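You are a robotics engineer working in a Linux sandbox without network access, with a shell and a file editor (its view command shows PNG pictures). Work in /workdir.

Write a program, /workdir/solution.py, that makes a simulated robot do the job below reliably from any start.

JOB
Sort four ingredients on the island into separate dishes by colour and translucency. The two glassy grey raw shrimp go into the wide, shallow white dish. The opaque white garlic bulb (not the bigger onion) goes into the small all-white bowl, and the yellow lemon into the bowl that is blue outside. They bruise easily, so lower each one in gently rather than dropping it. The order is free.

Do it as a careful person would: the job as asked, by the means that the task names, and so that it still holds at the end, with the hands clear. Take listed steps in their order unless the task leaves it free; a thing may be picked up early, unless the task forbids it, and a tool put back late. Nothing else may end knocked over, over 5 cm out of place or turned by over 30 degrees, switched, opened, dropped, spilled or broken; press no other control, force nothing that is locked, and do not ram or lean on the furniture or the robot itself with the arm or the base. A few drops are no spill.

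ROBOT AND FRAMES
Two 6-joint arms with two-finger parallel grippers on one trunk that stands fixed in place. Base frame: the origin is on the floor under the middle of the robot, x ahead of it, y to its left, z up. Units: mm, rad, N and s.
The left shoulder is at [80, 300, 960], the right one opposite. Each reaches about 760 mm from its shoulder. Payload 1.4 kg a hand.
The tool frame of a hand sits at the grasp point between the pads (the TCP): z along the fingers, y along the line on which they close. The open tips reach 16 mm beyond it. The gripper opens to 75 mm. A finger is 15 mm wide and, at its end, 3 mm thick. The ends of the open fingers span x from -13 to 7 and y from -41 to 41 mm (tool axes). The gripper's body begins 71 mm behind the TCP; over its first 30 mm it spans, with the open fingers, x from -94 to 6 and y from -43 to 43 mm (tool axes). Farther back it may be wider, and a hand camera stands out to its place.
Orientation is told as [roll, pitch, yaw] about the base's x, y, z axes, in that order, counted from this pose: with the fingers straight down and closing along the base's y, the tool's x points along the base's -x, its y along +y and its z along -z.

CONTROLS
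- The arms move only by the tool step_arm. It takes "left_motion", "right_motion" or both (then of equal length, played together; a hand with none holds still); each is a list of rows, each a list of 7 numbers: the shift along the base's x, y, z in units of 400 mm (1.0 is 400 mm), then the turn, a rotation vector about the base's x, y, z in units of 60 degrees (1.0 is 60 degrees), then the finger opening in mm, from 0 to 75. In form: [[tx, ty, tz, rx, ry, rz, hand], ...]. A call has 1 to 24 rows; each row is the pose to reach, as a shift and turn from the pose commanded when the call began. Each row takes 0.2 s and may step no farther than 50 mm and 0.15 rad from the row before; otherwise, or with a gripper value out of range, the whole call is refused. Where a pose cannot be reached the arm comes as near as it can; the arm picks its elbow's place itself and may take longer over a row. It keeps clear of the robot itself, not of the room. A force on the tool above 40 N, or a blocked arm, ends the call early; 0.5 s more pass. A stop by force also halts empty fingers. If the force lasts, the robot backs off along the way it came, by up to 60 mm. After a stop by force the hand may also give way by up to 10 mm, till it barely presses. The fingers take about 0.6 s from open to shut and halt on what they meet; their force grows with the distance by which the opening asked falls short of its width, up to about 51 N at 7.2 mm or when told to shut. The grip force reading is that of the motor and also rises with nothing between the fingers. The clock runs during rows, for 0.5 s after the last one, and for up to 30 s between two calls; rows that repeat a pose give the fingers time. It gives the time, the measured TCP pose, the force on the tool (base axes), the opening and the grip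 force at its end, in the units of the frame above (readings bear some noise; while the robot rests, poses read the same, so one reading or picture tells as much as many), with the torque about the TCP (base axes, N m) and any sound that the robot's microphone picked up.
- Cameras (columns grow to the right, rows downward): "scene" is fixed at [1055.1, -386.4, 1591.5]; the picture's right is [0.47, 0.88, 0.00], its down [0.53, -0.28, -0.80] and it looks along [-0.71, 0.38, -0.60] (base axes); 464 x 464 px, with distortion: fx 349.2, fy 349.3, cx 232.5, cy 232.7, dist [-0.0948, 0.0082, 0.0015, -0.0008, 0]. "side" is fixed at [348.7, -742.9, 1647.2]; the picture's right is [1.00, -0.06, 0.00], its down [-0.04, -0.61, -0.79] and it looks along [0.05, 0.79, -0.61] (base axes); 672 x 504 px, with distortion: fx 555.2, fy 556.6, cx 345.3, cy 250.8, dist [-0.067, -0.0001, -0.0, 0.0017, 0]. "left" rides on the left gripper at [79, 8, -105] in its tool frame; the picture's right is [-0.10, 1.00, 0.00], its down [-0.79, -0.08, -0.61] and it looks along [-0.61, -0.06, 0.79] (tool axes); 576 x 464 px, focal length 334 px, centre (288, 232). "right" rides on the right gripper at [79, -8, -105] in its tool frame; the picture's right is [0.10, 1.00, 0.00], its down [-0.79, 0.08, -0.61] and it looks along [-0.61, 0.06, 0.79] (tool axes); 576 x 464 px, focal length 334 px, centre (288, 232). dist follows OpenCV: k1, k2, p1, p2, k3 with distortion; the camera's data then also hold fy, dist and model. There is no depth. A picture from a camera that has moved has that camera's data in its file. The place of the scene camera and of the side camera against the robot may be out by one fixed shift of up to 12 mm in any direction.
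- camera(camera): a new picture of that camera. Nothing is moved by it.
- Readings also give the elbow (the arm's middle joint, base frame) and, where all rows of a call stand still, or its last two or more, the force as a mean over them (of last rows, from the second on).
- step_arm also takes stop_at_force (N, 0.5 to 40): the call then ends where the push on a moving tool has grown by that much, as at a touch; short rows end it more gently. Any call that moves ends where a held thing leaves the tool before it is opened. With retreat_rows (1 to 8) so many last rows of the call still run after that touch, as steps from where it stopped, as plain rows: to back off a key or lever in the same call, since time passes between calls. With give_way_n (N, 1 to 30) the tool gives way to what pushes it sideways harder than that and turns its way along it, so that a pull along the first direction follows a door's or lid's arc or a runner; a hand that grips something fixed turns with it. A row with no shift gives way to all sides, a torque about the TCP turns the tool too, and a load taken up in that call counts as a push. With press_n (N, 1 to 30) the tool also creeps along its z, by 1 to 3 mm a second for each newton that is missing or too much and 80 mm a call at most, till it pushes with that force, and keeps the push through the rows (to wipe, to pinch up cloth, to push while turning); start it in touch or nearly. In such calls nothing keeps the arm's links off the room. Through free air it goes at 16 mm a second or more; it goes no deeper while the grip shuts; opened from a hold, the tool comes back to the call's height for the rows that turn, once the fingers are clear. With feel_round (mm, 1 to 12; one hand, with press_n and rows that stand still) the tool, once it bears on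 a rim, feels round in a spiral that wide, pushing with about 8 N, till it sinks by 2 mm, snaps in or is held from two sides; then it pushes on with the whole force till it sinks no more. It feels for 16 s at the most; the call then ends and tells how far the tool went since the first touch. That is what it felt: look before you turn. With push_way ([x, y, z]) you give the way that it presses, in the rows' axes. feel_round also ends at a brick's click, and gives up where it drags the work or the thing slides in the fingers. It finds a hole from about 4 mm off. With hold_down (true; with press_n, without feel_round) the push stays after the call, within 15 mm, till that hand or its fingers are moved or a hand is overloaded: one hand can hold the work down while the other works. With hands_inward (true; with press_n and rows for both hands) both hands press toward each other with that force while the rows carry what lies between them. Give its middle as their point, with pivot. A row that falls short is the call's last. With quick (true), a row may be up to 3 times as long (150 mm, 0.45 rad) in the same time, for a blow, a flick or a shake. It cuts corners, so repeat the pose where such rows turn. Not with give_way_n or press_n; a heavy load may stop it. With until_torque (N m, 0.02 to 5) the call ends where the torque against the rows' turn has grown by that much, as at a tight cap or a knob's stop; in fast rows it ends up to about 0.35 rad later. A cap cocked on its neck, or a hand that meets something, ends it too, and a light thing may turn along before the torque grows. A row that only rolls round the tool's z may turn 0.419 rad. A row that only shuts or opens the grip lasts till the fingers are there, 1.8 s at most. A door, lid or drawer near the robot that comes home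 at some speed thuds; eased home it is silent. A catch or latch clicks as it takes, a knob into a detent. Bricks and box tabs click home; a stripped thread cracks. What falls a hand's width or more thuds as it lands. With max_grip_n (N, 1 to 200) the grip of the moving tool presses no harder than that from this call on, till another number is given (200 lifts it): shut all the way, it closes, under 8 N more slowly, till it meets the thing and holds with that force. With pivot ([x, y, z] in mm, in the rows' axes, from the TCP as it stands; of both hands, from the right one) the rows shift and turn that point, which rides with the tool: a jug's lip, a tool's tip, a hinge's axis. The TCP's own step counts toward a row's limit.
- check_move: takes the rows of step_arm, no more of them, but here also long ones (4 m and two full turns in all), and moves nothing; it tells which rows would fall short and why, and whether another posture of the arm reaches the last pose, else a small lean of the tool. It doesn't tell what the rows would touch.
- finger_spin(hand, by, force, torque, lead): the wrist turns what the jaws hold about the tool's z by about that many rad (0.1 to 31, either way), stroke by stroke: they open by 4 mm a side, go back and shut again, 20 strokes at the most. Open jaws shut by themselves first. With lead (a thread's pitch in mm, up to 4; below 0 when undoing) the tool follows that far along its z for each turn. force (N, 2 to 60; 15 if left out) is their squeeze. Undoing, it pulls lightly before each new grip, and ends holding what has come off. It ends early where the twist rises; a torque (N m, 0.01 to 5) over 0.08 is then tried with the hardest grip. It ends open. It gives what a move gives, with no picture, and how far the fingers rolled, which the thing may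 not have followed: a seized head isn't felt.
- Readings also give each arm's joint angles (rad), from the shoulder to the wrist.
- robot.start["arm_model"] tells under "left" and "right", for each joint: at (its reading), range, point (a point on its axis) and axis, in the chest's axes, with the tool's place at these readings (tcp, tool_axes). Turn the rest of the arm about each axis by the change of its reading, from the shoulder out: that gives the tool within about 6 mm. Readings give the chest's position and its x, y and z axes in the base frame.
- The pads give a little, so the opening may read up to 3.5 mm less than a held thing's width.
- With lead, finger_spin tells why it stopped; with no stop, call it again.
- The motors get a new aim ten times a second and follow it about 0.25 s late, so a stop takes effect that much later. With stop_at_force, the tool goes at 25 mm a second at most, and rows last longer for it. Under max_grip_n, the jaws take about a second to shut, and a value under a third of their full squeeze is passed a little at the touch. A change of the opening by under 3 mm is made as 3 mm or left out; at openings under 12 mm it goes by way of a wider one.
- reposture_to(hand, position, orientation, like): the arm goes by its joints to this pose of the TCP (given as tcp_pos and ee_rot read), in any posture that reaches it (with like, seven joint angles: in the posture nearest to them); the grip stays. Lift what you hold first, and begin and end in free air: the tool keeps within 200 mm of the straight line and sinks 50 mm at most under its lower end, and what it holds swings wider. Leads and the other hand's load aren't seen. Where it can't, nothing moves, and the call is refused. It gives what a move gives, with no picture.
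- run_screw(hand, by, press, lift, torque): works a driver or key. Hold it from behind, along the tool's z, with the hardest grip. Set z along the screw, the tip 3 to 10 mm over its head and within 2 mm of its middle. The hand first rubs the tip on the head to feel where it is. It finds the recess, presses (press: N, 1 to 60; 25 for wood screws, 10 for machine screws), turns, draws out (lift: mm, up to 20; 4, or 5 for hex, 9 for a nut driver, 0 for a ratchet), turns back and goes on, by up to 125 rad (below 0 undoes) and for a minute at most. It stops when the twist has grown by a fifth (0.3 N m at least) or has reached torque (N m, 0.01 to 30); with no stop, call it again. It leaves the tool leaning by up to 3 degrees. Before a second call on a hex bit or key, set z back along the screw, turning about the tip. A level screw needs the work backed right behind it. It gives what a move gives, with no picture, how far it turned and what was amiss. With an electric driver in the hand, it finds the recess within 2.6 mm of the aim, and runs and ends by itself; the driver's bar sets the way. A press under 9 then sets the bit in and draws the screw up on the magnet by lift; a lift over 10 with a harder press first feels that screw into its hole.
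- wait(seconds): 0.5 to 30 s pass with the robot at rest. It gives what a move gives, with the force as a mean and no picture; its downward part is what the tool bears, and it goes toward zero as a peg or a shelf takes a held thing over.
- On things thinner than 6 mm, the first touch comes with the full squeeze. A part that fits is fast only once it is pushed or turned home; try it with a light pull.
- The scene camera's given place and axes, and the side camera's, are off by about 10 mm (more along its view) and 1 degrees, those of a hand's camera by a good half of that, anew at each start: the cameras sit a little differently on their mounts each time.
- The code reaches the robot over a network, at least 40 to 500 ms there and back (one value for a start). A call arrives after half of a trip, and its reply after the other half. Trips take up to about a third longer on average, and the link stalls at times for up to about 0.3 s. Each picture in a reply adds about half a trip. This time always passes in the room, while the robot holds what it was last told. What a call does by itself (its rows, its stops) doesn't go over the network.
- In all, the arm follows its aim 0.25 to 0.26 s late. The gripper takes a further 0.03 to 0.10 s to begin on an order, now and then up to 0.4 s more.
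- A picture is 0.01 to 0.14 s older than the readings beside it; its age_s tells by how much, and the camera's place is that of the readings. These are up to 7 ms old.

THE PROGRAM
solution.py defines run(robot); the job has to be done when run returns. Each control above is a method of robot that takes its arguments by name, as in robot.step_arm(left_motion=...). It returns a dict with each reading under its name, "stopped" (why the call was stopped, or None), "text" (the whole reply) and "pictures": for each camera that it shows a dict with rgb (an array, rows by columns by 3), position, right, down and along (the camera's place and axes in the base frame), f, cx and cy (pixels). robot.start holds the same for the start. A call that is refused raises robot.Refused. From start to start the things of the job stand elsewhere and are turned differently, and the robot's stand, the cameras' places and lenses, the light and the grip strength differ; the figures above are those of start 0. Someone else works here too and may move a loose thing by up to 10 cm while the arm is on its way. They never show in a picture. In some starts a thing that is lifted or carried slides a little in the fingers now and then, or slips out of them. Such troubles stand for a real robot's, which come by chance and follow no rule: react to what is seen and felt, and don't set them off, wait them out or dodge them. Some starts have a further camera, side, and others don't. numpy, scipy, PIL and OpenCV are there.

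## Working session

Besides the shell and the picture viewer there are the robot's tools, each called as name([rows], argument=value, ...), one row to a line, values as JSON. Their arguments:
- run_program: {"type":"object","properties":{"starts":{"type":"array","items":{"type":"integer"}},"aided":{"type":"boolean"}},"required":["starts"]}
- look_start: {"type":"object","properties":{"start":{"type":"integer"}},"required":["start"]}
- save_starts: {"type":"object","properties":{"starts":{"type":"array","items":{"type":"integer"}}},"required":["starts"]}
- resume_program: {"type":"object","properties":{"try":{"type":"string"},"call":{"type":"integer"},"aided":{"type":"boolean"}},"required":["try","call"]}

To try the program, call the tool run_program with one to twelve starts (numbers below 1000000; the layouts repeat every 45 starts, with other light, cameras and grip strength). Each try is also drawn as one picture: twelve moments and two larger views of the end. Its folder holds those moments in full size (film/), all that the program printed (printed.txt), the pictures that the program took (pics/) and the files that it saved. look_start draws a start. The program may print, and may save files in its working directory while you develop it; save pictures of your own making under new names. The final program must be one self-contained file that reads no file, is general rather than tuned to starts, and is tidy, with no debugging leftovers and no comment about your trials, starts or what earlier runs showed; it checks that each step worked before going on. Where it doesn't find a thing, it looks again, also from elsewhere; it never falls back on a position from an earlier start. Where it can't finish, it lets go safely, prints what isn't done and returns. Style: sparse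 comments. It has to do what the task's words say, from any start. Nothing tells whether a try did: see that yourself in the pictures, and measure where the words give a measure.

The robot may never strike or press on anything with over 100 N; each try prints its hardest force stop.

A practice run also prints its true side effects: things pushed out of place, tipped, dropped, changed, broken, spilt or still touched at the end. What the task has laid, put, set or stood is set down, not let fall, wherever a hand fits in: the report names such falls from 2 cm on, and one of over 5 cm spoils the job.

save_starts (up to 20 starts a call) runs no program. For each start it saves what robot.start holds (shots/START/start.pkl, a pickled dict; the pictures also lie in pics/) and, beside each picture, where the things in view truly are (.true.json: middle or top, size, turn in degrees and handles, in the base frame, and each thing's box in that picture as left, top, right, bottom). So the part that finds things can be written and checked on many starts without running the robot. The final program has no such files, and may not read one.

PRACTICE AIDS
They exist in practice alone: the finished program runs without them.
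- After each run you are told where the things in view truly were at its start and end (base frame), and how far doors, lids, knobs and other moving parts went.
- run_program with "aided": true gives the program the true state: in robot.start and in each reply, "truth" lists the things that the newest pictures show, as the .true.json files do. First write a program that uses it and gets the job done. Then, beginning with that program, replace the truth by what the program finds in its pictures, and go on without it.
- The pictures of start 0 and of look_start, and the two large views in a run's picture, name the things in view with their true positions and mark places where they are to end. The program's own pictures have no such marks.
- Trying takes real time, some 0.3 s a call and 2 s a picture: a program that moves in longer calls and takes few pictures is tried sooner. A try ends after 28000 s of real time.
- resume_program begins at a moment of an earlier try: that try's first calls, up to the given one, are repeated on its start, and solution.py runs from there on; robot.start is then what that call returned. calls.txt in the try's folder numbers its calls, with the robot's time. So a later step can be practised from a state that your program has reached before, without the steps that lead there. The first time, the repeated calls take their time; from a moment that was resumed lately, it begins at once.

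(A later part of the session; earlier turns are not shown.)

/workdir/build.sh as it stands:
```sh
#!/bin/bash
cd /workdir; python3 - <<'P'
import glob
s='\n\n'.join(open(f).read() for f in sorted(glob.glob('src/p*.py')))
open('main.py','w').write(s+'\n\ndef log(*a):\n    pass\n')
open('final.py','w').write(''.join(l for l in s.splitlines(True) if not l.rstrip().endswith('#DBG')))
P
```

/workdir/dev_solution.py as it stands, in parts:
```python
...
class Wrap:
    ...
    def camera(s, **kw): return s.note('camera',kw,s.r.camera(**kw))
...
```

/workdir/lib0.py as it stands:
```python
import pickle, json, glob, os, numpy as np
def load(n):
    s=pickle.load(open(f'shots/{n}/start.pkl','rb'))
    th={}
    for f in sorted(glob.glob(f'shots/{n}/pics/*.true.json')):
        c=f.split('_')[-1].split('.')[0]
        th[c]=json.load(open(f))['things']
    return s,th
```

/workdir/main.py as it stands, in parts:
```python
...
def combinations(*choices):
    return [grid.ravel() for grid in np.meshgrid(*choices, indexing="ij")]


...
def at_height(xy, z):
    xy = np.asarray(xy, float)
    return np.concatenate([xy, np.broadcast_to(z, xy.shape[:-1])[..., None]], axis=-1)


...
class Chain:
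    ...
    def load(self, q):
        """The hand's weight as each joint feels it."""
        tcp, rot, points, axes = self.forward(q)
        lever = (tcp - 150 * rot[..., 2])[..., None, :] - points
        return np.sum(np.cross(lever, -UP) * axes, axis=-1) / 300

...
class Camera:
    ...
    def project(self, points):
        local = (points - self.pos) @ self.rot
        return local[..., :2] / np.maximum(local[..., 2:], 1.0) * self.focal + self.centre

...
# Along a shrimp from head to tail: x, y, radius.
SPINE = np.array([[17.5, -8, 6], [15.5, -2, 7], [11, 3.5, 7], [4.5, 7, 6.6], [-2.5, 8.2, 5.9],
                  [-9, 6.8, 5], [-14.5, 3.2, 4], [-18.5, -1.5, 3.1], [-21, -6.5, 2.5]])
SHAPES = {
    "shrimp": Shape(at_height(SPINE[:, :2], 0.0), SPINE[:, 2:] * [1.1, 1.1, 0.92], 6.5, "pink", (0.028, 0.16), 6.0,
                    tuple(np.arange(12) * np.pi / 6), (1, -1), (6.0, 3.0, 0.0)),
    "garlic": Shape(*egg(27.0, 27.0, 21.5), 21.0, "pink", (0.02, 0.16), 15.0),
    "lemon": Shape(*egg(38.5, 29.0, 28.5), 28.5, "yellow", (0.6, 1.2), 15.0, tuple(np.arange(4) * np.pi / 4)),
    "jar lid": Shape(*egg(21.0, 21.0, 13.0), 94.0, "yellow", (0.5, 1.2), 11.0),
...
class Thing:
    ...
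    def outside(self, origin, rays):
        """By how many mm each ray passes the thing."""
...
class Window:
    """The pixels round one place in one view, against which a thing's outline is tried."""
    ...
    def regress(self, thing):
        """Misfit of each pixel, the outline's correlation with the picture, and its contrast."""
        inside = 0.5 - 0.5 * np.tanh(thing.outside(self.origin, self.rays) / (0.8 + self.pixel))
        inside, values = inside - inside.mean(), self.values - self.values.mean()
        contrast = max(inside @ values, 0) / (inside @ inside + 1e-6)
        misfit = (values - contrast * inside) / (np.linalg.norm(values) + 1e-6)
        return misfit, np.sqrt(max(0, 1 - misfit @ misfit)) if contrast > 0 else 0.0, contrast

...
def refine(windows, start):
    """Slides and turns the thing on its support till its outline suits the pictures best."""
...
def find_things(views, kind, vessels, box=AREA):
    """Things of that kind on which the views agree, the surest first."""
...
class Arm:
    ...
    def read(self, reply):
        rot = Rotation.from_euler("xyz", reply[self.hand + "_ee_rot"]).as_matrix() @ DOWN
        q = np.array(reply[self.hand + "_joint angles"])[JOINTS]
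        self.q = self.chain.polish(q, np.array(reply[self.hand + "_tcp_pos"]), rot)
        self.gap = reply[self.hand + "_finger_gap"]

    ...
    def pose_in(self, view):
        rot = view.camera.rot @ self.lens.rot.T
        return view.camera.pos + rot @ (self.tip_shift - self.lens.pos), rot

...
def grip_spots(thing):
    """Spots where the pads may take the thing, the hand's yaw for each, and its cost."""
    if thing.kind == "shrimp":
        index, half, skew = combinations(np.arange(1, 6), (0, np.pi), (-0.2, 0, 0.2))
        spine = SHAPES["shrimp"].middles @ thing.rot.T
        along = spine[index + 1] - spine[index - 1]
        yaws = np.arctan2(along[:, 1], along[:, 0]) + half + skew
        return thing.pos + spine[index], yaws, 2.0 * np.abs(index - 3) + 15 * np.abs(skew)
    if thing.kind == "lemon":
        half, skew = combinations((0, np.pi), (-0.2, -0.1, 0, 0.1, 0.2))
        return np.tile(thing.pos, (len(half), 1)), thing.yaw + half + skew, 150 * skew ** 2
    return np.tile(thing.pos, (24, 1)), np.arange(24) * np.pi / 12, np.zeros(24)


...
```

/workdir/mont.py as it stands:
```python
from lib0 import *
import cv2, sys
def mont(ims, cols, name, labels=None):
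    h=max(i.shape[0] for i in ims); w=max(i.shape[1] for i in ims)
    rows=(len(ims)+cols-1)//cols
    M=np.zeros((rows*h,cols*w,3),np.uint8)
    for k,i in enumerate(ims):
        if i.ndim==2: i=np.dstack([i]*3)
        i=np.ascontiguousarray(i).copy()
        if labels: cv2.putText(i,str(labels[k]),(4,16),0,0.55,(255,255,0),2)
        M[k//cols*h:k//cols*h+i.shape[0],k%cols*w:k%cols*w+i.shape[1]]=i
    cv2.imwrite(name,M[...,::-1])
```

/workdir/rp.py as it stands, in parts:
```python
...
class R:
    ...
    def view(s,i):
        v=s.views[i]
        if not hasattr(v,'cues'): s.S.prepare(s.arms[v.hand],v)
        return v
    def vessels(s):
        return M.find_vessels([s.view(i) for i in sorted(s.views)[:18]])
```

View /workdir/view/a.png

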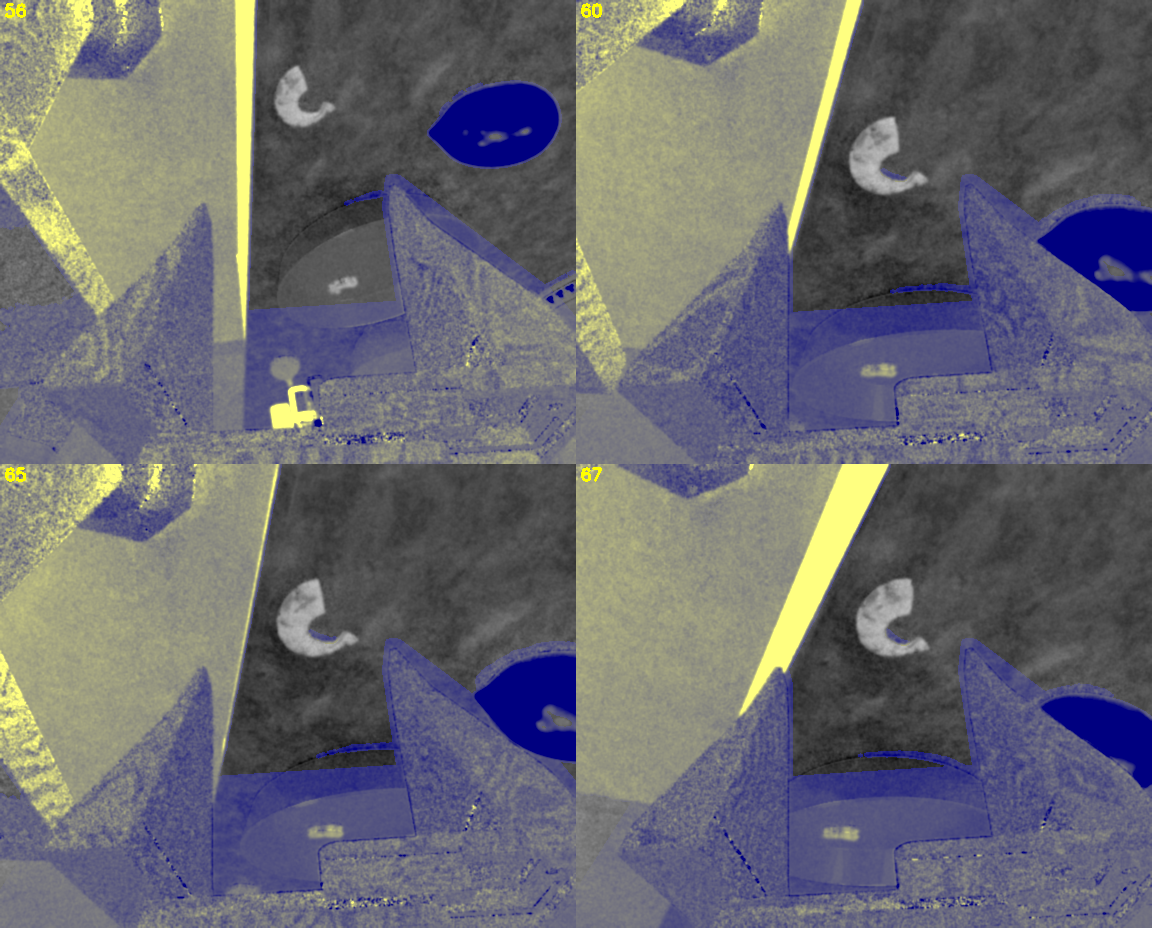

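```bash
cd /workdir && cat > t2.py <<'E'
from rp import *
from mont import mont
import re
im=[];lab=[]
for st in sys.argv[1:]:
    r=R(st); V=list(r.vessels().values())
    log=open(r.dir+'/log.txt').read().split('\n')
    last=None; ids=[]
    for l in log:
        if 'spot shrimp' in l: last=int(l.split()[0])
        if 'gap 47.9' in l or 'gap 48' in l:
            if last and last not in ids: ids.append(last)
    for i in ids:
        v=r.view(i); tcp,rot=r.arms[v.hand].pose_in(v)
        T=M.find_things([v],'shrimp',V,tcp[:2]+np.array([[-50],[50.]]))
        if not T: print(st,i,'none'); continue
        t=T[0]; c=v.camera.project(t.pos).astype(int)
        yy,xx=np.mgrid[c[1]-70:c[1]+70:0.4,c[0]-70:c[0]+70:0.4]
        crop=cv2.remap(v.rgb,xx.astype('f'),yy.astype('f'),cv2.INTER_LINEAR)
        rays=v.camera.rays(np.dstack([xx,yy]).reshape(-1,2)); rays/=np.linalg.norm(rays,axis=1,keepdims=True)
        ins=(t.outside(v.camera.pos,rays)<0).reshape(xx.shape).astype(np.uint8)
        cv2.drawContours(crop,cv2.findContours(ins,cv2.RETR_LIST,cv2.CHAIN_APPROX_NONE)[0],-1,(0,255,0),1)
        im.append(crop); lab.append(f'{st}:{i} {t.score:.2f}')
mont(im,5,'view/a.png',lab)
E
python3 t2.py 14 22 3 37 41 5 17; python3 - <<'P'
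import json,glob,collections
C=collections.Counter()
for f in glob.glob('/workdir/shots/*/pics/*scene*.true.json'):
    d=json.load(open(f)); d=d if isinstance(d,list) else d.get('things',d)
    for t in d:
        if 'shrimp' in t['name'] and 'dish' not in t['name'] or t['name'] in('lemon','garlic bulb'): C[t['name'],tuple(t['size'])]+=1
print(sorted(C.items()))
P
```

```text
[(('garlic bulb', (56.0, 56.0, 51.0)), 59), (('lemon', (84.0, 58.0, 57.0)), 59), (('peeled shrimp', (46.0, 31.0, 13.0)), 59), (('peeled shrimp', (48.0, 31.0, 13.0)), 59)]Traceback (most recent call last):
  File "/workdir/t2.py", line 6, in <module>
    r=R(st); V=list(r.vessels().values())
  File "/workdir/rp.py", line 8, in __init__
    s.L=L=pickle.load(open(s.dir+'/log.pkl','rb'))
                      ~~~~^^^^^^^^^^^^^^^^^^^^^^^
FileNotFoundError: [Errno 2] No such file or directory: 'runs/008_start17/log.pkl'
```

View /workdir/view/a.png

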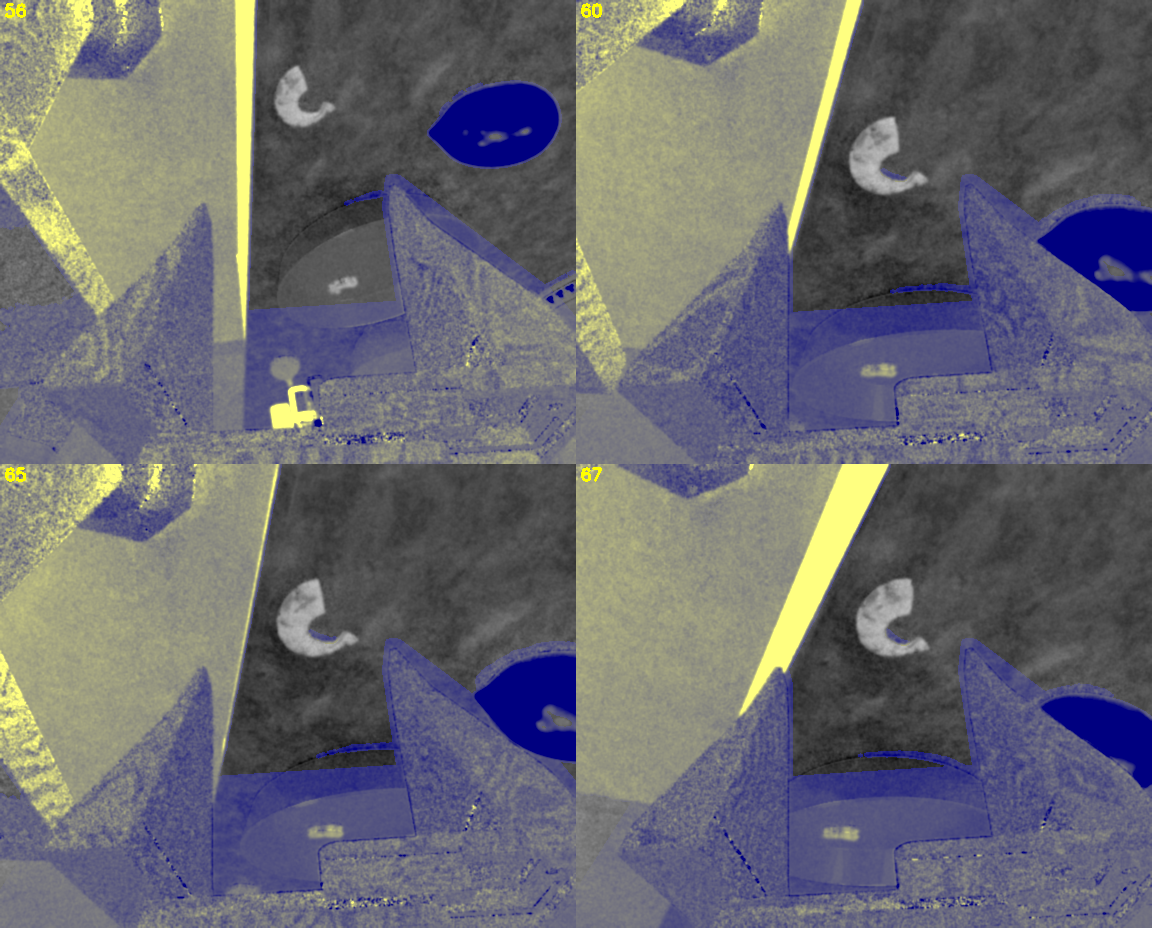

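```bash
cd /workdir && python3 t2.py 14 22 3 37 41
```

```text
(no output)
```

View /workdir/view/a.png

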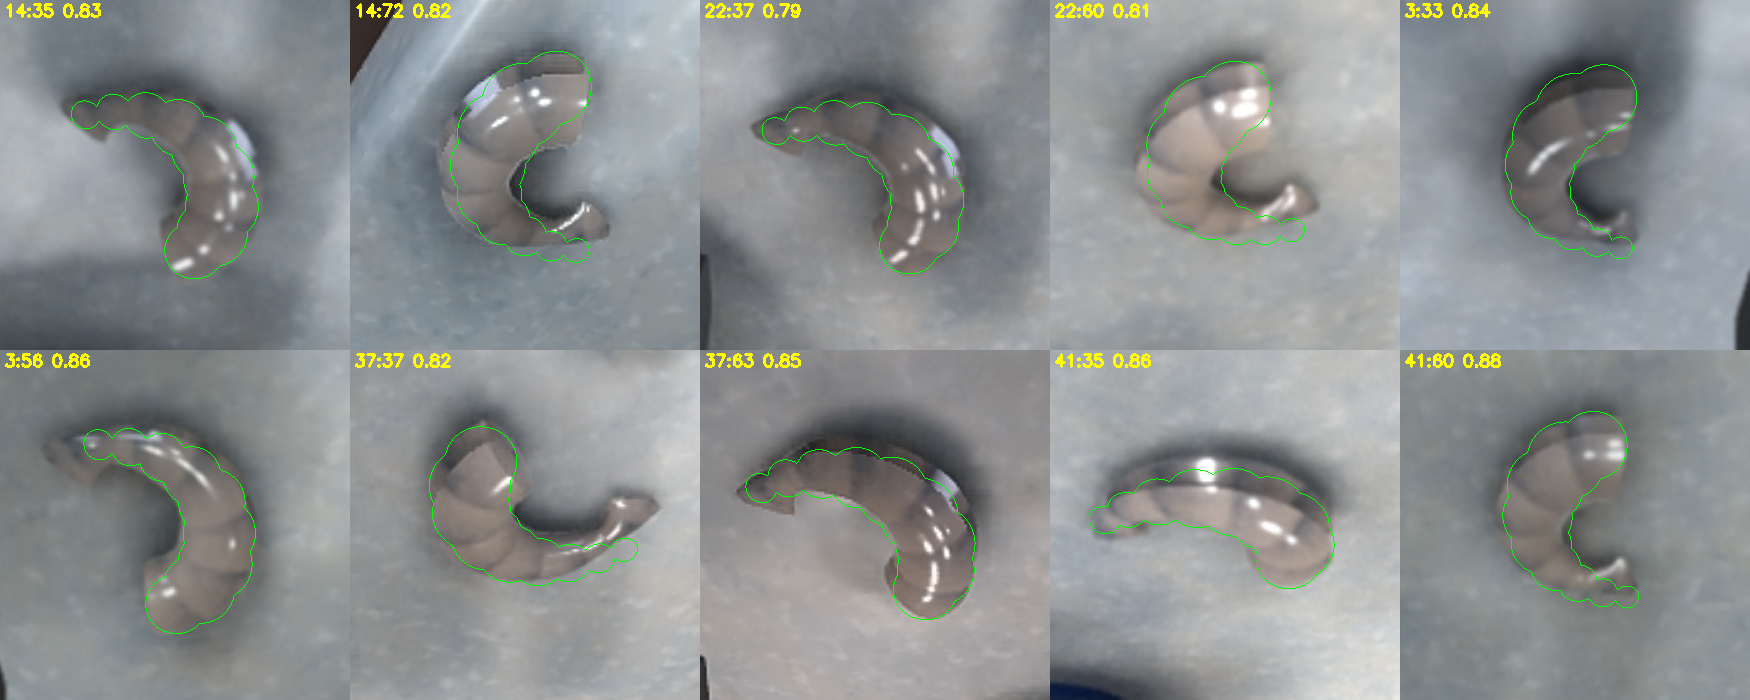

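```bash
cd /workdir && cat > t3.py <<'E'
from rp import *
from scipy.optimize import least_squares
data=[]
for st in ['14','22','3','37','41','5']:
    r=R(st); V=list(r.vessels().values())
    log=open(r.dir+'/log.txt').read().split('\n')
    ids=[int(l.split()[0]) for l in log if 'spot shrimp' in l]
    for i in ids:
        v=r.view(i); tcp,rot=r.arms[v.hand].pose_in(v)
        if tcp[2]>1060: continue
        T=M.find_things([v],'shrimp',V,tcp[:2]+np.array([[-70],[70.]]))
        if T: data.append((M.Window(v,'shrimp',T[0].pos,V),T[0]))
    del r
pickle.dump(data,open('cache/shrimpwin.pkl','wb'))
print(len(data),np.round([t.score for w,t in data],2))
E
python3 t3.py; cat > t4.py <<'E'
from rp import *
from scipy.optimize import least_squares
data=pickle.load(open('cache/shrimpwin.pkl','rb'))
S0=np.vstack([M.SPINE,[[-20,-11,3.0]]]); sh=M.SHAPES['shrimp']
def setshape(S):
    sh.middles=M.at_height(S[:,:2],0.0); sh.radii=S[:,2:]*[1.1,1.1,0.92]
S=S0.copy()
for it in range(6):
    def f(x):
        s=x.reshape(-1,3); setshape(s)
        d=np.linalg.norm(np.diff(s[:,:2],axis=0),axis=1)
        return np.concatenate([w.regress(t)[0] for w,t in data]+[0.01*(x-S0.ravel()),0.08*np.diff(d),0.05*np.diff(s[:,2])])
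    S=least_squares(f,S.ravel(),max_nfev=8).x.reshape(-1,3); setshape(S)
    data=[(w,M.refine([w],t)) for w,t in data]
    print(np.mean([w.regress(t)[1] for w,t in data]))
print(S.round(1).tolist()); print(np.round([w.regress(t)[1] for w,t in data],2))
print((S[:,:2]+1.1*S[:,2:]).max(0),(S[:,:2]-1.1*S[:,2:]).min(0))
E
python3 t4.py
```

```text
28 [0.88 0.83 0.85 0.8  0.81 0.8  0.82 0.89 0.9  0.79 0.85 0.81 0.89 0.84 0.88 0.86 0.86 0.86 0.82 0.88 0.85 0.86 0.9  0.88 0.76 0.84 0.88 0.85]
0.8848690043652573
0.8873539216108591
0.8875778909435842
0.8875878370610675
0.8875876058729952
0.8876834998858297
[[17.6, -9.1, 5.2], [14.2, -3.9, 8.2], [11.5, 2.5, 7.6], [5.9, 7.5, 7.2], [-2.2, 9.0, 6.3], [-9.7, 6.5, 5.2], [-13.9, 2.2, 3.6], [-16.9, -1.6, 3.0], [-17.6, -5.5, 2.3], [-17.0, -8.9, 3.2]]
[0.89 0.84 0.92 0.89 0.89 0.89 0.89 0.9  0.9  0.8  0.92 0.89 0.93 0.89 0.93 0.89 0.93 0.9  0.88 0.9  0.86 0.86 0.94 0.93 0.8  0.86 0.89 0.85]
[23.26081791 15.9716494 ] [-20.48843544 -14.76550889]
```

```bash
cd /workdir && python3 - <<'P'
s=open('src/p2_find.py').read()
a=s.index('SPINE = np.array'); b=s.index('SHAPES = {')
s=s[:a]+'''SPINE = np.array([[17.5, -9, 5.2], [14, -4, 8], [11.5, 2.5, 7.6], [6, 7.5, 7.2], [-2, 9, 6.3],
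                  [-9.5, 6.5, 5.2], [-14, 2, 3.7], [-17, -1.5, 3], [-18, -5.5, 2.5], [-18, -9, 3.2]])
'''+s[b:]
s=s.replace('''SPINE[:, 2:] * [1.1, 1.1, 0.92], 6.5, "pink", (0.028, 0.16), 6.0,
                    tuple(''','''np.minimum(SPINE[:, 2:] * (1.1, 1.1, 0.92), (9, 9, 6.5)), 6.5,
                    "pink", (0.028, 0.16), 6.0, tuple(''')
open('src/p2_find.py','w').write(s)
s=open('src/p4_plan.py').read()
s=s.replace("combinations(np.arange(1, 6), (0, np.pi), (-0.2, 0, 0.2))","combinations(np.arange(2, 6), (0, np.pi), (-0.2, 0, 0.2))")
open('src/p4_plan.py','w').write(s)
P
./build.sh; cp dev_solution.py solution.py; grep -n '"shrimp": Shape' -A2 main.py
```

```text
543:    "shrimp": Shape(at_height(SPINE[:, :2], 0.0), np.minimum(SPINE[:, 2:] * (1.1, 1.1, 0.92), (9, 9, 6.5)), 6.5,
544-                    "pink", (0.028, 0.16), 6.0, tuple(np.arange(12) * np.pi / 6), (1, -1), (6.0, 3.0, 0.0)),
545-    "garlic": Shape(*egg(27.0, 27.0, 21.5), 21.0, "pink", (0.02, 0.16), 15.0),
```

run_program(starts=[46,47,49,52,53,54,55,57,58,60,61,63], aided=true)

```text
start 46: the simulator could not run this start; take another

start 47: the program ran to its end; ended at 328 s after 123 calls; force stops 0; side effects: none; picture: runs/010_start47/film.png
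truly, at the start (base frame, mm): garlic bulb middle [378.0, -429.0, 936.0], turned 134.0 degrees; cereal bowl middle [611.0, -279.0, 944.0], turned 31.0 degrees; lemon middle [540.0, 253.0, 938.0], turned 135.0 degrees; cereal bowl middle [709.0, 156.0, 944.0], turned -132.0 degrees; peeled shrimp middle [371.0, -268.0, 916.0], turned 119.0 degrees; shrimp dish middle [456.0, 46.0, 932.0], turned 180.0 degrees; peeled shrimp middle [359.0, 282.0, 916.0], turned 55.0 degrees; lid middle [460.0, -550.0, 1004.0], turned 90.0 degrees; paprika jar middle [460.0, -550.0, 960.0], turned 90.0 degrees; lid middle [490.0, -480.0, 1004.0], turned 90.0 degrees; oregano jar middle [490.0, -480.0, 960.0], turned 90.0 degrees; salt shaker middle [480.0, -620.0, 954.0], turned 90.0 degrees; pepper mill middle [430.0, -700.0, 1000.0], turned 90.0 degrees; hot sauce bottle middle [450.0, -800.0, 1001.0], turned 90.0 degrees; lid middle [450.0, -800.0, 1087.0], turned 90.0 degrees; bamboo chopping board middle [621.0, 572.0, 915.0], turned 93.0 degrees
truly, at the end (base frame, mm): garlic bulb middle [617.0, -277.0, 944.0], turned 152.0 degrees; cereal bowl middle [611.0, -279.0, 944.0], turned 31.0 degrees; lemon middle [721.0, 143.0, 948.0], turned 166.0 degrees; cereal bowl middle [709.0, 156.0, 944.0], turned -131.0 degrees; peeled shrimp middle [459.0, 6.0, 921.0], turned 113.0 degrees; shrimp dish middle [456.0, 46.0, 932.0], turned 180.0 degrees; peeled shrimp middle [437.0, 87.0, 921.0], turned 16.0 degrees; lid middle [490.0, -480.0, 1004.0], turned 90.0 degrees; oregano jar middle [490.0, -480.0, 960.0], turned 90.0 degrees; lid middle [460.0, -550.0, 1004.0], turned 90.0 degrees; paprika jar middle [460.0, -550.0, 960.0], turned 90.0 degrees; salt shaker middle [480.0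, -620.0, 954.0], turned 90.0 degrees; pepper mill middle [430.0, -700.0, 1000.0], turned 90.0 degrees
truly, parts that move: heat dial turns from 0 (shut) to 180 (open) degrees: 0 at the start, 0 to 0 on the way, 0 at the end; kitchen timer's dial turns from 0 (shut) to 355 (open) degrees: 0 at the start, 0 to 0 on the way, 0 at the end

start 49: the program ran to its end; ended at 389 s after 168 calls; force stops 0; side effects: none; picture: runs/010_start49/film.png
truly, at the start (base frame, mm): garlic bulb middle [362.0, -233.0, 936.0], turned -82.0 degrees; cereal bowl middle [645.0, -100.0, 944.0], turned 97.0 degrees; lemon middle [369.0, 523.0, 938.0], turned -179.0 degrees; cereal bowl middle [707.0, 465.0, 944.0], turned -165.0 degrees; peeled shrimp middle [476.0, 11.0, 916.0], turned 31.0 degrees; shrimp dish middle [502.0, 201.0, 932.0], turned 8.0 degrees; peeled shrimp middle [460.0, 429.0, 916.0], turned -141.0 degrees; pepper mill middle [430.0, -500.0, 1000.0], turned 90.0 degrees; lid middle [460.0, -350.0, 1004.0], turned 90.0 degrees; paprika jar middle [460.0, -350.0, 960.0], turned 90.0 degrees; salt shaker middle [480.0, -420.0, 954.0], turned 90.0 degrees; hot sauce bottle middle [450.0, -600.0, 1001.0], turned 90.0 degrees; lid middle [450.0, -600.0, 1087.0], turned 90.0 degrees; lid middle [490.0, -280.0, 1004.0], turned 90.0 degrees; oregano jar middle [490.0, -280.0, 960.0], turned 90.0 degrees; kitchen roll middle [430.0, -810.0, 1025.0], turned 90.0 degrees
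truly, at the end (base frame, mm): garlic bulb middle [660.0, -96.0, 946.0], turned -75.0 degrees; cereal bowl middle [645.0, -100.0, 944.0], turned 97.0 degrees; lemon middle [727.0, 471.0, 950.0], turned -160.0 degrees; cereal bowl middle [707.0, 465.0, 944.0], turned -165.0 degrees; peeled shrimp middle [486.0, 237.0, 921.0], turned 30.0 degrees; shrimp dish middle [502.0, 201.0, 932.0], turned 8.0 degrees; peeled shrimp middle [487.0, 182.0, 921.0], turned 169.0 degrees; lid middle [460.0, -350.0, 1004.0], turned 90.0 degrees; paprika jar middle [460.0, -350.0, 960.0], turned 90.0 degrees; lid middle [490.0, -280.0, 1004.0], turned 90.0 degrees; pepper mill middle [430.0, -500.0, 1000.0], turned 90.0 degrees; oregano jar middle [490.0, -280.0, 960.0], turned 90.0 degrees; salt shaker middle [480.0, -420.0, 954.0], turned 90.0 degrees; lid middle [450.0, -600.0, 1087.0], turned 90.0 degrees; hot sauce bottle middle [450.0, -600.0, 1001.0], turned 90.0 degrees
truly, parts that move: heat dial turns from 0 (shut) to 180 (open) degrees: 0 at the start, 0 to 0 on the way, 0 at the end; kitchen timer's dial turns from 0 (shut) to 355 (open) degrees: 0 at the start, 0 to 0 on the way, 0 at the end
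44 SETBACK stopped in row 7 (left hand): the held thing left the tool; the commanded pose is now the measured one

start 52: the program ran to its end; ended at 351 s after 128 calls; force stops 0; side effects: none; picture: runs/010_start52/film.png
truly, at the start (base frame, mm): garlic bulb middle [493.0, -202.0, 936.0], turned -137.0 degrees; cereal bowl middle [662.0, -209.0, 944.0], turned -176.0 degrees; lemon middle [498.0, 343.0, 938.0], turned 94.0 degrees; cereal bowl middle [678.0, 269.0, 944.0], turned -2.0 degrees; peeled shrimp middle [403.0, -250.0, 916.0], turned -101.0 degrees; shrimp dish middle [520.0, 50.0, 932.0], turned 180.0 degrees; peeled shrimp middle [452.0, 205.0, 916.0], turned -28.0 degrees; oregano jar middle [540.0, -430.0, 960.0], turned 90.0 degrees; paprika jar middle [510.0, -500.0, 960.0], turned 90.0 degrees; lid middle [540.0, -430.0, 1004.0], turned 90.0 degrees; lid middle [510.0, -500.0, 1004.0], turned 90.0 degrees; salt shaker middle [530.0, -570.0, 954.0], turned 90.0 degrees; pepper mill middle [480.0, -650.0, 1000.0], turned 90.0 degrees
truly, at the end (base frame, mm): garlic bulb middle [678.0, -206.0, 946.0], turned -142.0 degrees; cereal bowl middle [662.0, -209.0, 944.0], turned -176.0 degrees; lemon middle [692.0, 267.0, 947.0], turned 0.0 degrees; cereal bowl middle [678.0, 269.0, 944.0], turned -2.0 degrees; peeled shrimp middle [501.0, 12.0, 921.0], turned -88.0 degrees; shrimp dish middle [520.0, 50.0, 932.0], turned -180.0 degrees; peeled shrimp middle [504.0, 89.0, 921.0], turned -21.0 degrees; lid middle [540.0, -430.0, 1004.0], turned 90.0 degrees; lid middle [510.0, -500.0, 1004.0], turned 90.0 degrees; oregano jar middle [540.0, -430.0, 960.0], turned 90.0 degrees; paprika jar middle [510.0, -500.0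, 960.0], turned 90.0 degrees; salt shaker middle [530.0, -570.0, 954.0], turned 90.0 degrees; pepper mill middle [480.0, -650.0, 1000.0], turned 90.0 degrees
truly, parts that move: heat dial turns from 0 (shut) to 180 (open) degrees: 0 at the start, 0 to 0 on the way, 0 at the end; kitchen timer's dial turns from 0 (shut) to 355 (open) degrees: 0 at the start, 0 to 0 on the way, 0 at the end

start 53: the program ran to its end; ended at 363 s after 128 calls; force stops 0; side effects: none; picture: runs/010_start53/film.png
truly, at the start (base frame, mm): garlic bulb middle [482.0, -272.0, 936.0], turned 103.0 degrees; cereal bowl middle [597.0, -140.0, 944.0], turned -93.0 degrees; lemon middle [374.0, 529.0, 938.0], turned 24.0 degrees; cereal bowl middle [723.0, 304.0, 944.0], turned -93.0 degrees; peeled shrimp middle [445.0, -132.0, 916.0], turned -86.0 degrees; shrimp dish middle [519.0, 81.0, 932.0], turned 173.0 degrees; peeled shrimp middle [480.0, 255.0, 916.0], turned -89.0 degrees; lid middle [460.0, -450.0, 1004.0], turned 90.0 degrees; paprika jar middle [460.0, -450.0, 960.0], turned 90.0 degrees; pepper mill middle [430.0, -600.0, 1000.0], turned 90.0 degrees; salt shaker middle [480.0, -520.0, 954.0], turned 90.0 degrees; lid middle [490.0, -380.0, 1004.0], turned 90.0 degrees; oregano jar middle [490.0, -380.0, 960.0], turned 90.0 degrees; hot sauce bottle middle [450.0, -700.0, 1001.0], turned 90.0 degrees; lid middle [450.0, -700.0, 1087.0], turned 90.0 degrees
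truly, at the end (base frame, mm): garlic bulb middle [604.0, -135.0, 944.0], turned 120.0 degrees; cereal bowl middle [597.0, -140.0, 944.0], turned -93.0 degrees; lemon middle [740.0, 299.0, 949.0], turned 4.0 degrees; cereal bowl middle [723.0, 304.0, 944.0], turned -93.0 degrees; peeled shrimp middle [489.0, 47.0, 921.0], turned -78.0 degrees; shrimp dish middle [519.0, 81.0, 932.0], turned 173.0 degrees; peeled shrimp middle [502.0, 119.0, 921.0], turned -171.0 degrees; lid middle [460.0, -450.0, 1004.0], turned 90.0 degrees; lid middle [490.0, -380.0, 1004.0], turned 90.0 degrees; paprika jar middle [460.0, -450.0, 960.0], turned 90.0 degrees; oregano jar middle [490.0, -380.0, 960.0], turned 90.0 degrees; salt shaker middle [480.0, -520.0, 954.0], turned 90.0 degrees; pepper mill middle [430.0, -600.0, 1000.0], turned 90.0 degrees; lid middle [450.0, -700.0, 1087.0], turned 90.0 degrees; hot sauce bottle middle [450.0, -700.0, 1001.0], turned 90.0 degrees
truly, parts that move: heat dial turns from 0 (shut) to 180 (open) degrees: 0 at the start, 0 to 0 on the way, 0 at the end; kitchen timer's dial turns from 0 (shut) to 355 (open) degrees: 0 at the start, 0 to 0 on the way, 0 at the end

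start 54: the program ran to its end; ended at 335 s after 132 calls; force stops 0; side effects: none; picture: runs/010_start54/film.png
truly, at the start (base frame, mm): garlic bulb middle [506.0, -254.0, 936.0], turned 152.0 degrees; cereal bowl middle [647.0, -256.0, 944.0], turned 76.0 degrees; lemon middle [436.0, 454.0, 938.0], turned 57.0 degrees; cereal bowl middle [684.0, 276.0, 944.0], turned -11.0 degrees; peeled shrimp middle [474.0, -150.0, 916.0], turned -96.0 degrees; shrimp dish middle [540.0, 4.0, 932.0], turned 179.0 degrees; peeled shrimp middle [410.0, 240.0, 916.0], turned 93.0 degrees; oregano jar middle [540.0, -430.0, 960.0], turned 90.0 degrees; paprika jar middle [510.0, -500.0, 960.0], turned 90.0 degrees; lid middle [540.0, -430.0, 1004.0], turned 90.0 degrees; lid middle [510.0, -500.0, 1004.0], turned 90.0 degrees; salt shaker middle [530.0, -570.0, 954.0], turned 90.0 degrees; pepper mill middle [480.0, -650.0, 1000.0], turned 90.0 degrees
truly, at the end (base frame, mm): garlic bulb middle [663.0, -254.0, 945.0], turned 153.0 degrees; cereal bowl middle [647.0, -256.0, 944.0], turned 76.0 degrees; lemon middle [689.0, 274.0, 946.0], turned 3.0 degrees; cereal bowl middle [684.0, 276.0, 944.0], turned -11.0 degrees; peeled shrimp middle [506.0, -31.0, 921.0], turned -90.0 degrees; shrimp dish middle [540.0, 4.0, 932.0], turned 179.0 degrees; peeled shrimp middle [502.0, 42.0, 921.0], turned 34.0 degrees; lid middle [540.0, -430.0, 1004.0], turned 90.0 degrees; lid middle [510.0, -500.0, 1004.0], turned 90.0 degrees; oregano jar middle [540.0, -430.0, 960.0], turned 90.0 degrees; paprika jar middle [510.0, -500.0, 960.0], turned 90.0 degrees; salt shaker middle [530.0, -570.0, 954.0], turned 90.0 degrees; pepper mill middle [480.0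, -650.0, 1000.0], turned 90.0 degrees
truly, parts that move: heat dial turns from 0 (shut) to 180 (open) degrees: 0 at the start, 0 to 0 on the way, 0 at the end; kitchen timer's dial turns from 0 (shut) to 355 (open) degrees: 0 at the start, 0 to 0 on the way, 0 at the end

start 55: the program ran to its end; ended at 328 s after 133 calls; force stops 0; side effects: none; picture: runs/010_start55/film.png
truly, at the start (base frame, mm): garlic bulb middle [441.0, -294.0, 936.0], turned 65.0 degrees; cereal bowl middle [639.0, -269.0, 944.0], turned -1.0 degrees; lemon middle [432.0, 469.0, 938.0], turned 75.0 degrees; cereal bowl middle [725.0, 291.0, 944.0], turned 110.0 degrees; peeled shrimp middle [451.0, -134.0, 916.0], turned -14.0 degrees; shrimp dish middle [520.0, 50.0, 932.0], turned 180.0 degrees; peeled shrimp middle [484.0, 221.0, 916.0], turned 137.0 degrees; oregano jar middle [540.0, -430.0, 960.0], turned 90.0 degrees; paprika jar middle [510.0, -500.0, 960.0], turned 90.0 degrees; lid middle [540.0, -430.0, 1004.0], turned 90.0 degrees; lid middle [510.0, -500.0, 1004.0], turned 90.0 degrees; salt shaker middle [530.0, -570.0, 954.0], turned 90.0 degrees; pepper mill middle [480.0, -650.0, 1000.0], turned 90.0 degrees
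truly, at the end (base frame, mm): garlic bulb middle [651.0, -268.0, 944.0], turned 72.0 degrees; cereal bowl middle [639.0, -269.0, 944.0], turned -1.0 degrees; lemon middle [744.0, 289.0, 950.0], turned 2.0 degrees; cereal bowl middle [725.0, 291.0, 944.0], turned 110.0 degrees; peeled shrimp middle [508.0, 11.0, 921.0], turned 57.0 degrees; shrimp dish middle [520.0, 50.0, 932.0], turned -180.0 degrees; peeled shrimp middle [502.0, 87.0, 921.0], turned 176.0 degrees; lid middle [540.0, -430.0, 1004.0], turned 90.0 degrees; lid middle [510.0, -500.0, 1004.0], turned 90.0 degrees; oregano jar middle [540.0, -430.0, 960.0], turned 90.0 degrees; paprika jar middle [510.0, -500.0, 960.0], turned 90.0 degrees; salt shaker middle [530.0, -570.0, 954.0], turned 90.0 degrees; pepper mill middle [480.0, -650.0, 1000.0], turned 90.0 degrees
truly, parts that move: heat dial turns from 0 (shut) to 180 (open) degrees: 0 at the start, 0 to 0 on the way, 0 at the end; kitchen timer's dial turns from 0 (shut) to 355 (open) degrees: 0 at the start, 0 to 0 on the way, 0 at the end

start 57: the simulator could not run this start; take another

start 58: the program ran to its end; ended at 365 s after 124 calls; force stops 0; side effects: none; picture: runs/010_start58/film.png
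truly, at the start (base frame, mm): garlic bulb middle [433.0, -263.0, 936.0], turned -1.0 degrees; cereal bowl middle [657.0, -227.0, 944.0], turned 120.0 degrees; lemon middle [461.0, 259.0, 938.0], turned -92.0 degrees; cereal bowl middle [670.0, 269.0, 944.0], turned 4.0 degrees; peeled shrimp middle [453.0, -170.0, 916.0], turned -76.0 degrees; shrimp dish middle [520.0, 0.0, 932.0], turned 180.0 degrees; peeled shrimp middle [477.0, 167.0, 916.0], turned -151.0 degrees; oregano jar middle [540.0, -480.0, 960.0], turned 90.0 degrees; lid middle [540.0, -480.0, 1004.0], turned 90.0 degrees; paprika jar middle [510.0, -550.0, 960.0], turned 90.0 degrees; lid middle [510.0, -550.0, 1004.0], turned 90.0 degrees; salt shaker middle [530.0, -620.0, 954.0], turned 90.0 degrees; pepper mill middle [480.0, -700.0, 1000.0], turned 90.0 degrees
truly, at the end (base frame, mm): garlic bulb middle [676.0, -223.0, 947.0], turned 5.0 degrees; cereal bowl middle [657.0, -227.0, 944.0], turned 119.0 degrees; lemon middle [679.0, 261.0, 946.0], turned 2.0 degrees; cereal bowl middle [670.0, 269.0, 944.0], turned 4.0 degrees; peeled shrimp middle [504.0, -38.0, 921.0], turned -89.0 degrees; shrimp dish middle [520.0, 0.0, 932.0], turned 180.0 degrees; peeled shrimp middle [503.0, 53.0, 921.0], turned 175.0 degrees; lid middle [540.0, -480.0, 1004.0], turned 90.0 degrees; lid middle [510.0, -550.0, 1004.0], turned 90.0 degrees; oregano jar middle [540.0, -480.0, 960.0], turned 90.0 degrees; paprika jar middle [510.0, -550.0, 960.0], turned 90.0 degrees; salt shaker middle [530.0, -620.0, 954.0], turned 90.0 degrees; pepper mill middle [480.0, -700.0, 1000.0], turned 90.0 degrees
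truly, parts that move: heat dial turns from 0 (shut) to 180 (open) degrees: 0 at the start, 0 to 0 on the way, 0 at the end; kitchen timer's dial turns from 0 (shut) to 355 (open) degrees: 0 at the start, 0 to 0 on the way, 0 at the end

start 60: the program ran to its end; ended at 326 s after 127 calls; force stops 0; side effects: none; picture: runs/010_start60/film.png
truly, at the start (base frame, mm): garlic bulb middle [438.0, -308.0, 936.0], turned 90.0 degrees; cereal bowl middle [664.0, -177.0, 944.0], turned 119.0 degrees; lemon middle [421.0, 350.0, 938.0], turned 171.0 degrees; cereal bowl middle [778.0, 246.0, 944.0], turned -105.0 degrees; peeled shrimp middle [527.0, -228.0, 916.0], turned -80.0 degrees; shrimp dish middle [520.0, 50.0, 932.0], turned 180.0 degrees; peeled shrimp middle [549.0, 333.0, 916.0], turned 85.0 degrees; oregano jar middle [540.0, -430.0, 960.0], turned 90.0 degrees; paprika jar middle [510.0, -500.0, 960.0], turned 90.0 degrees; lid middle [540.0, -430.0, 1004.0], turned 90.0 degrees; lid middle [510.0, -500.0, 1004.0], turned 90.0 degrees; salt shaker middle [530.0, -570.0, 954.0], turned 90.0 degrees; pepper mill middle [480.0, -650.0, 1000.0], turned 90.0 degrees
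truly, at the end (base frame, mm): garlic bulb middle [684.0, -169.0, 948.0], turned 102.0 degrees; cereal bowl middle [664.0, -175.0, 944.0], turned 120.0 degrees; lemon middle [770.0, 251.0, 947.0], turned 169.0 degrees; cereal bowl middle [778.0, 246.0, 944.0], turned -105.0 degrees; peeled shrimp middle [485.0, 14.0, 921.0], turned -101.0 degrees; shrimp dish middle [520.0, 50.0, 932.0], turned 180.0 degrees; peeled shrimp middle [505.0, 88.0, 921.0], turned 18.0 degrees; lid middle [540.0, -430.0, 1004.0], turned 90.0 degrees; lid middle [510.0, -500.0, 1004.0], turned 90.0 degrees; oregano jar middle [540.0, -430.0, 960.0], turned 90.0 degrees; paprika jar middle [510.0, -500.0, 960.0], turned 90.0 degrees; salt shaker middle [530.0, -570.0, 954.0], turned 90.0 degrees; pepper mill middle [480.0, -650.0, 1000.0], turned 90.0 degrees
truly, parts that move: heat dial turns from 0 (shut) to 180 (open) degrees: 0 at the start, 0 to 0 on the way, 0 at the end; kitchen timer's dial turns from 0 (shut) to 355 (open) degrees: 0 at the start, 0 to 0 on the way, 0 at the end

start 61: the simulator could not run this start; take another

start 63: the simulator could not run this start; take another
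```

```bash
cd /workdir && sed -n '/shrimp \[/,$p' runs/010_start49/log.txt | grep -v "^ *[0-9]* *[0-9.]*   drive . [0-9]* .*gap 74.9" | cut -c1-190 | head -40; grep -h -A0 "release" runs/010_start*/log.txt | cut -c1-120
```

```text
 29  32.9 shrimp [([462.0, 424.0], 0.9), ([479.0, 8.0], 0.9), ([578.0, 591.0], 0.68), ([526.0, 586.0], 0.63)]
 29  32.9 garlic [([357.0, -237.0], 0.92)]
 29  32.9 lemon [([370.0, 519.0], 0.92)]
 29  32.9 vessels {'white bowl': ([647.4, -108.1], 0.89), 'blue bowl': ([715.0, 458.2], 0.8), 'dish': ([504.2, 193.1], 0.77)} jars [[487.0, -287.0], [459.0, -357.0]]
 29  32.9 == shrimp left [462. 424. 916.]
 29  32.9   grip [462.  413.7 928.5] [  0. -10.  22.] 0.6
 30  60.7   drive l 9 [ 435.9  406.  1040.6] miss [-3.5 -1.6  0.6] F [-7.3, -3.5, -6.0] gap 75.0 0.1 
 31  60.7   spot shrimp [([-0.0, -0.1, 0.0], -5, 0, 0.94)]
 31  60.7   grip [461.1 413.6 928.5] [  0. -10.  17.] 0.9
 32  63.2   drive l 5 [457.4 412.5 965.9] miss [-1.  -0.3  5.6] F [-0.6, 0.2, 1.1] gap 75.0 0.0 
 33  63.2   spot shrimp []
 34  66.2   drive l 7 [ 455.1  411.  1037. ] miss [-0.2 -0.5 -3. ] F [1.7, 0.2, 0.5] gap 75.0 0.0 
 35  68.2   drive l 7 [ 354.1  382.8 1109.5] miss [ 4.1  1.6 -0.5] F [1.1, 0.8, 0.1] gap 75.0 0.0 
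 36  68.2   spot shrimp [([-79.1, 27.5, 0.0], -9, 1, 0.93)]
 36  68.2   grip [380.7 440.3 931.2] [  6. -10.   7.] 7.9
 37  71.2   drive l 8 [379.6 434.9 967.9] miss [ 1.2 -1.6  4.9] F [-0.3, -0.8, 2.0] gap 75.0 0.0 
 38  71.2   spot shrimp [([0.3, 0.7, 0.0], 3, 0, 0.91)]
 38  71.2   grip [381.5 440.9 931.2] [  6. -10.  10.] 7.2
 39  73.5   drive l 3 [378.5 435.6 963.2] miss [-0.8 -1.5  0.2] F [-1.7, -1.6, -0.2] gap 47.9 0.0 
 39  73.5   crept [-0.8 -1.5  0.2]
 40  75.5   drive l 7 [382.6 440.1 940.3] miss [ 1.2 -0.3  5.1] F [1.7, -0.7, 2.4] gap 47.9 0.0 
 41  76.8   drive l 3 [381.3 440.4 933.8] miss [ 0.6 -0.5  4.1] F [0.4, 0.0, 1.9] gap 47.9 0.1 
 42  78.0   drive l 3 [381.5 440.2 932.4] miss [ 0.8 -1.   4.2] F [3.2, 1.5, 1.5] gap 47.9 0.0 
 42  78.0   crept [ 0.1 -0.7  1.2]
 43  81.2   drive l 3 [381.1 440.6 930.7] miss [ 0.3 -0.6  2.5] F [0.5, -0.1, 1.3] gap 15.6 3.3 
 44  83.8    TEXT stopped in row 7 (left hand): the held thing left the tool; the commanded pose is now the measured one []
 44  83.8   drive l 7 [378.3 437.  957.1] miss [-1.1 -0.1 -5.8] F [-0.4, 0.1, 0.4] gap 0.0 10.4 stopped in row 7 (left hand): the held thing left the tool; the commanded pose is now the meas
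 44  83.8 SETBACK stopped in row 7 (left hand): the held thing left the tool; the commanded pose is now the measured one
 45  85.2   drive l 3 [378.2 437.2 957.1] miss [-0.1  0.2 -0. ] F [-0.2, 0.4, 0.0] gap 15.0 0.1 
 46  87.2   drive l 7 [ 377.3  435.6 1035.1] miss [ 0.5  1.3 -4.9] F [-0.7, 0.2, -2.8] gap 15.0 0.1 
 46  87.2 == shrimp left [479.   8. 916.]
 46  87.2   grip [479.2  17.5 928.9] [  0. -30. -16.] 4.5
 47  91.5   drive l 18 [ 413.6   20.5 1042.3] miss [1.  1.1 2.3] F [1.1, 0.6, 0.4] gap 75.0 0.1 
 48  91.5   spot shrimp [([-2.1, 0.3, 0.0], 6, 0, 0.91)]
 48  91.5   grip [476.1  17.7 928.9] [ -0. -30. -11.] 5.8
 49  94.2   drive l 6 [466.8  17.1 965.7] miss [-1.1 -2.1  5.9] F [-0.8, 0.5, 0.6] gap 75.0 0.0 
 50  94.2   spot shrimp [([-0.4, 0.5, 0.0], -2, 1, 0.87)]
 50  94.2   grip [477.4  17.9 928.9] [  0. -20. -12.] 4.5
 51  96.9   drive l 4 [471.8  16.7 967.6] miss [-0.2 -2.4  7.2] F [7.2, -5.0, 4.4] gap 57.0 0.0 
 52  98.1   drive l 3 [471.   18.7 960. ] miss [-1.1 -1.8  3.9] F [-3.1, 2.1, -1.1] gap 47.9 0.0 
 41  84.7   release [421.6  43.7 935.1] [-20.  40.  15.] [ -0.  -8. -39.] 1.7
--
 64 134.1   release [426.5 -33.4 936.9] [  0.  -40.   14.5] [  0. -16.  39.] 1.4
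--
 42  89.3   release [447.2  95.2 935.8] [-20.   40.   16.4] [ -0. -16. -32.] 3.4
--
 64 133.4   release [456.1  18.4 937.7] [  0.  -40.   14.8] [  0. -16.  41.] 1.4
--
 86 185.3   release [ 613.3 -276.4  941.9] [ 0.   0.  33.5] [  0. -27.   2.] 2.9
--
112 297.0   release [722.1 154.9 959.8] [ 7.8 -1.7 51.1] [ -0. -60. -12.] 18.4
--
 59 111.2   release [485.7 245.1 936.6] [-20.   40.   14.3] [ -0. -24. -13.] 1.2
--
 80 160.1   release [ 649.5 -104.9  940. ] [ 7.6  2.5 32.2] [  0. -42.  18.] 5.7
--
103 256.9   release [722.  460.7 961.7] [ 7.8  1.9 49.9] [  0. -60.  14.] 16.1
--
158 367.9   release [485.7 165.3 934.3] [-20.  -20.   14.3] [ -0.  -8. -13.] 4.7
--
 43  94.8   release [509.6  -0.8 936.7] [-20. -40.  17.] [  0. -24.  37.] 4.5
--
 68 149.3   release [511.7 101.4 936.2] [-20.   40.   13.9] [  0. -16. -28.] 1.4
--
 95 263.7   release [ 685.3 -204.3  940.4] [11.9  1.8 34.3] [  0. -45.   9.] 8.4
--
118 323.3   release [693.2 270.7 946.6] [ 8.  -0.4 40.1] [  0. -45.  -3.] 5.2
--
 43  97.6   release [489.8  30.7 935.9] [-40.  -40.   17.3] [  0. -24.  39.] 5.5
--
 68 158.1   release [499.8 113.7 937.5] [-20.   40.   14.3] [ -0. -16. -25.] 1.2
--
 92 273.1   release [ 600.7 -139.6  939.4] [ 0.   0.  31.5] [  0. -30.  17.] 3.2
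--
115 330.5   release [736.6 304.5 956.9] [ 8.   0.1 46.5] [  0. -57.   0.] 15.9
--
 43  91.9   release [506.6 -39.5 935.7] [-40.  -40.   17.1] [  0. -24.  33.] 6.2
--
 68 138.8   release [513.2  59.4 935.2] [-40.   40.   14.8] [  0. -16. -31.] 3.0
--
 94 198.6   release [ 666.  -247.7  942.1] [12.   1.  36.2] [  0. -42.   5.] 9.4
--
120 306.2   release [690.9 286.2 946.4] [ 8.  -0.2 39.8] [  0. -42.  -1.] 4.4
--
 43  91.1   release [499.9  11.  935.2] [-20.  -40.   15.3] [ -0. -24.  36.] 3.6
--
 69 141.2   release [501.2  79.2 935.9] [-20.  40.  16.] [  0. -16. -28.] 3.0
--
 92 192.5   release [ 642.1 -272.6  941.1] [ 0.   0.  31.7] [ -0. -33.   3.] 1.7
--
119 295.6   release [740.5 286.  959.8] [ 8.  -0.2 50. ] [ -0. -60.  -1.] 18.2
--
 43  81.2   release [439.1 114.9 935.3] [ 0.  40.  13.9] [  0. -16. -32.] 1.4
--
 43  96.1   release [501.1 -52.3 935.5] [-20.  -40.   15.6] [ -0. -16.  33.] 2.5
--
 65 154.6   release [490.9  54.8 935.4] [-20.   60.   16.1] [ -0. -16. -33.] 4.3
--
 90 275.6   release [ 666.6 -223.8  941.3] [11.9  1.5 32.2] [  0. -42.   7.] 4.2
--
114 338.0   release [669.6 268.8 947. ] [ 4.  -0.2 39.7] [  0. -42.  -3.] 4.1
--
 44  89.5   release [497.6   0.1 936.9] [-40.  -40.   17.9] [  0. -24.  36.] 7.1
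--
 67 143.0   release [521.7  99.4 936.6] [-20.   40.   14.4] [  0. -24. -28.] 1.2
--
 90 208.1   release [ 696.  -174.9  941.4] [15.7  3.1 36.5] [ -0. -48.  11.] 11.4
--
114 295.5   release [768.2 247.8 980.9] [-27.9   2.1  61.7] [ -0. -69.  -4.] 30.6
--
 60 112.5   release [494.   58.6 934.9] [ 0.  40.  13.9] [  0. -16. -34.] 1.4
--
 81 158.6   release [ 659.2 -262.3  941.2] [ 8.   0.5 32.1] [  0. -39.   4.] 3.4
--
 44  78.9   release [ 492.4 -102.9  935.4] [-20.  -40.   14.6] [ 0. -8. 14.] 2.1
```

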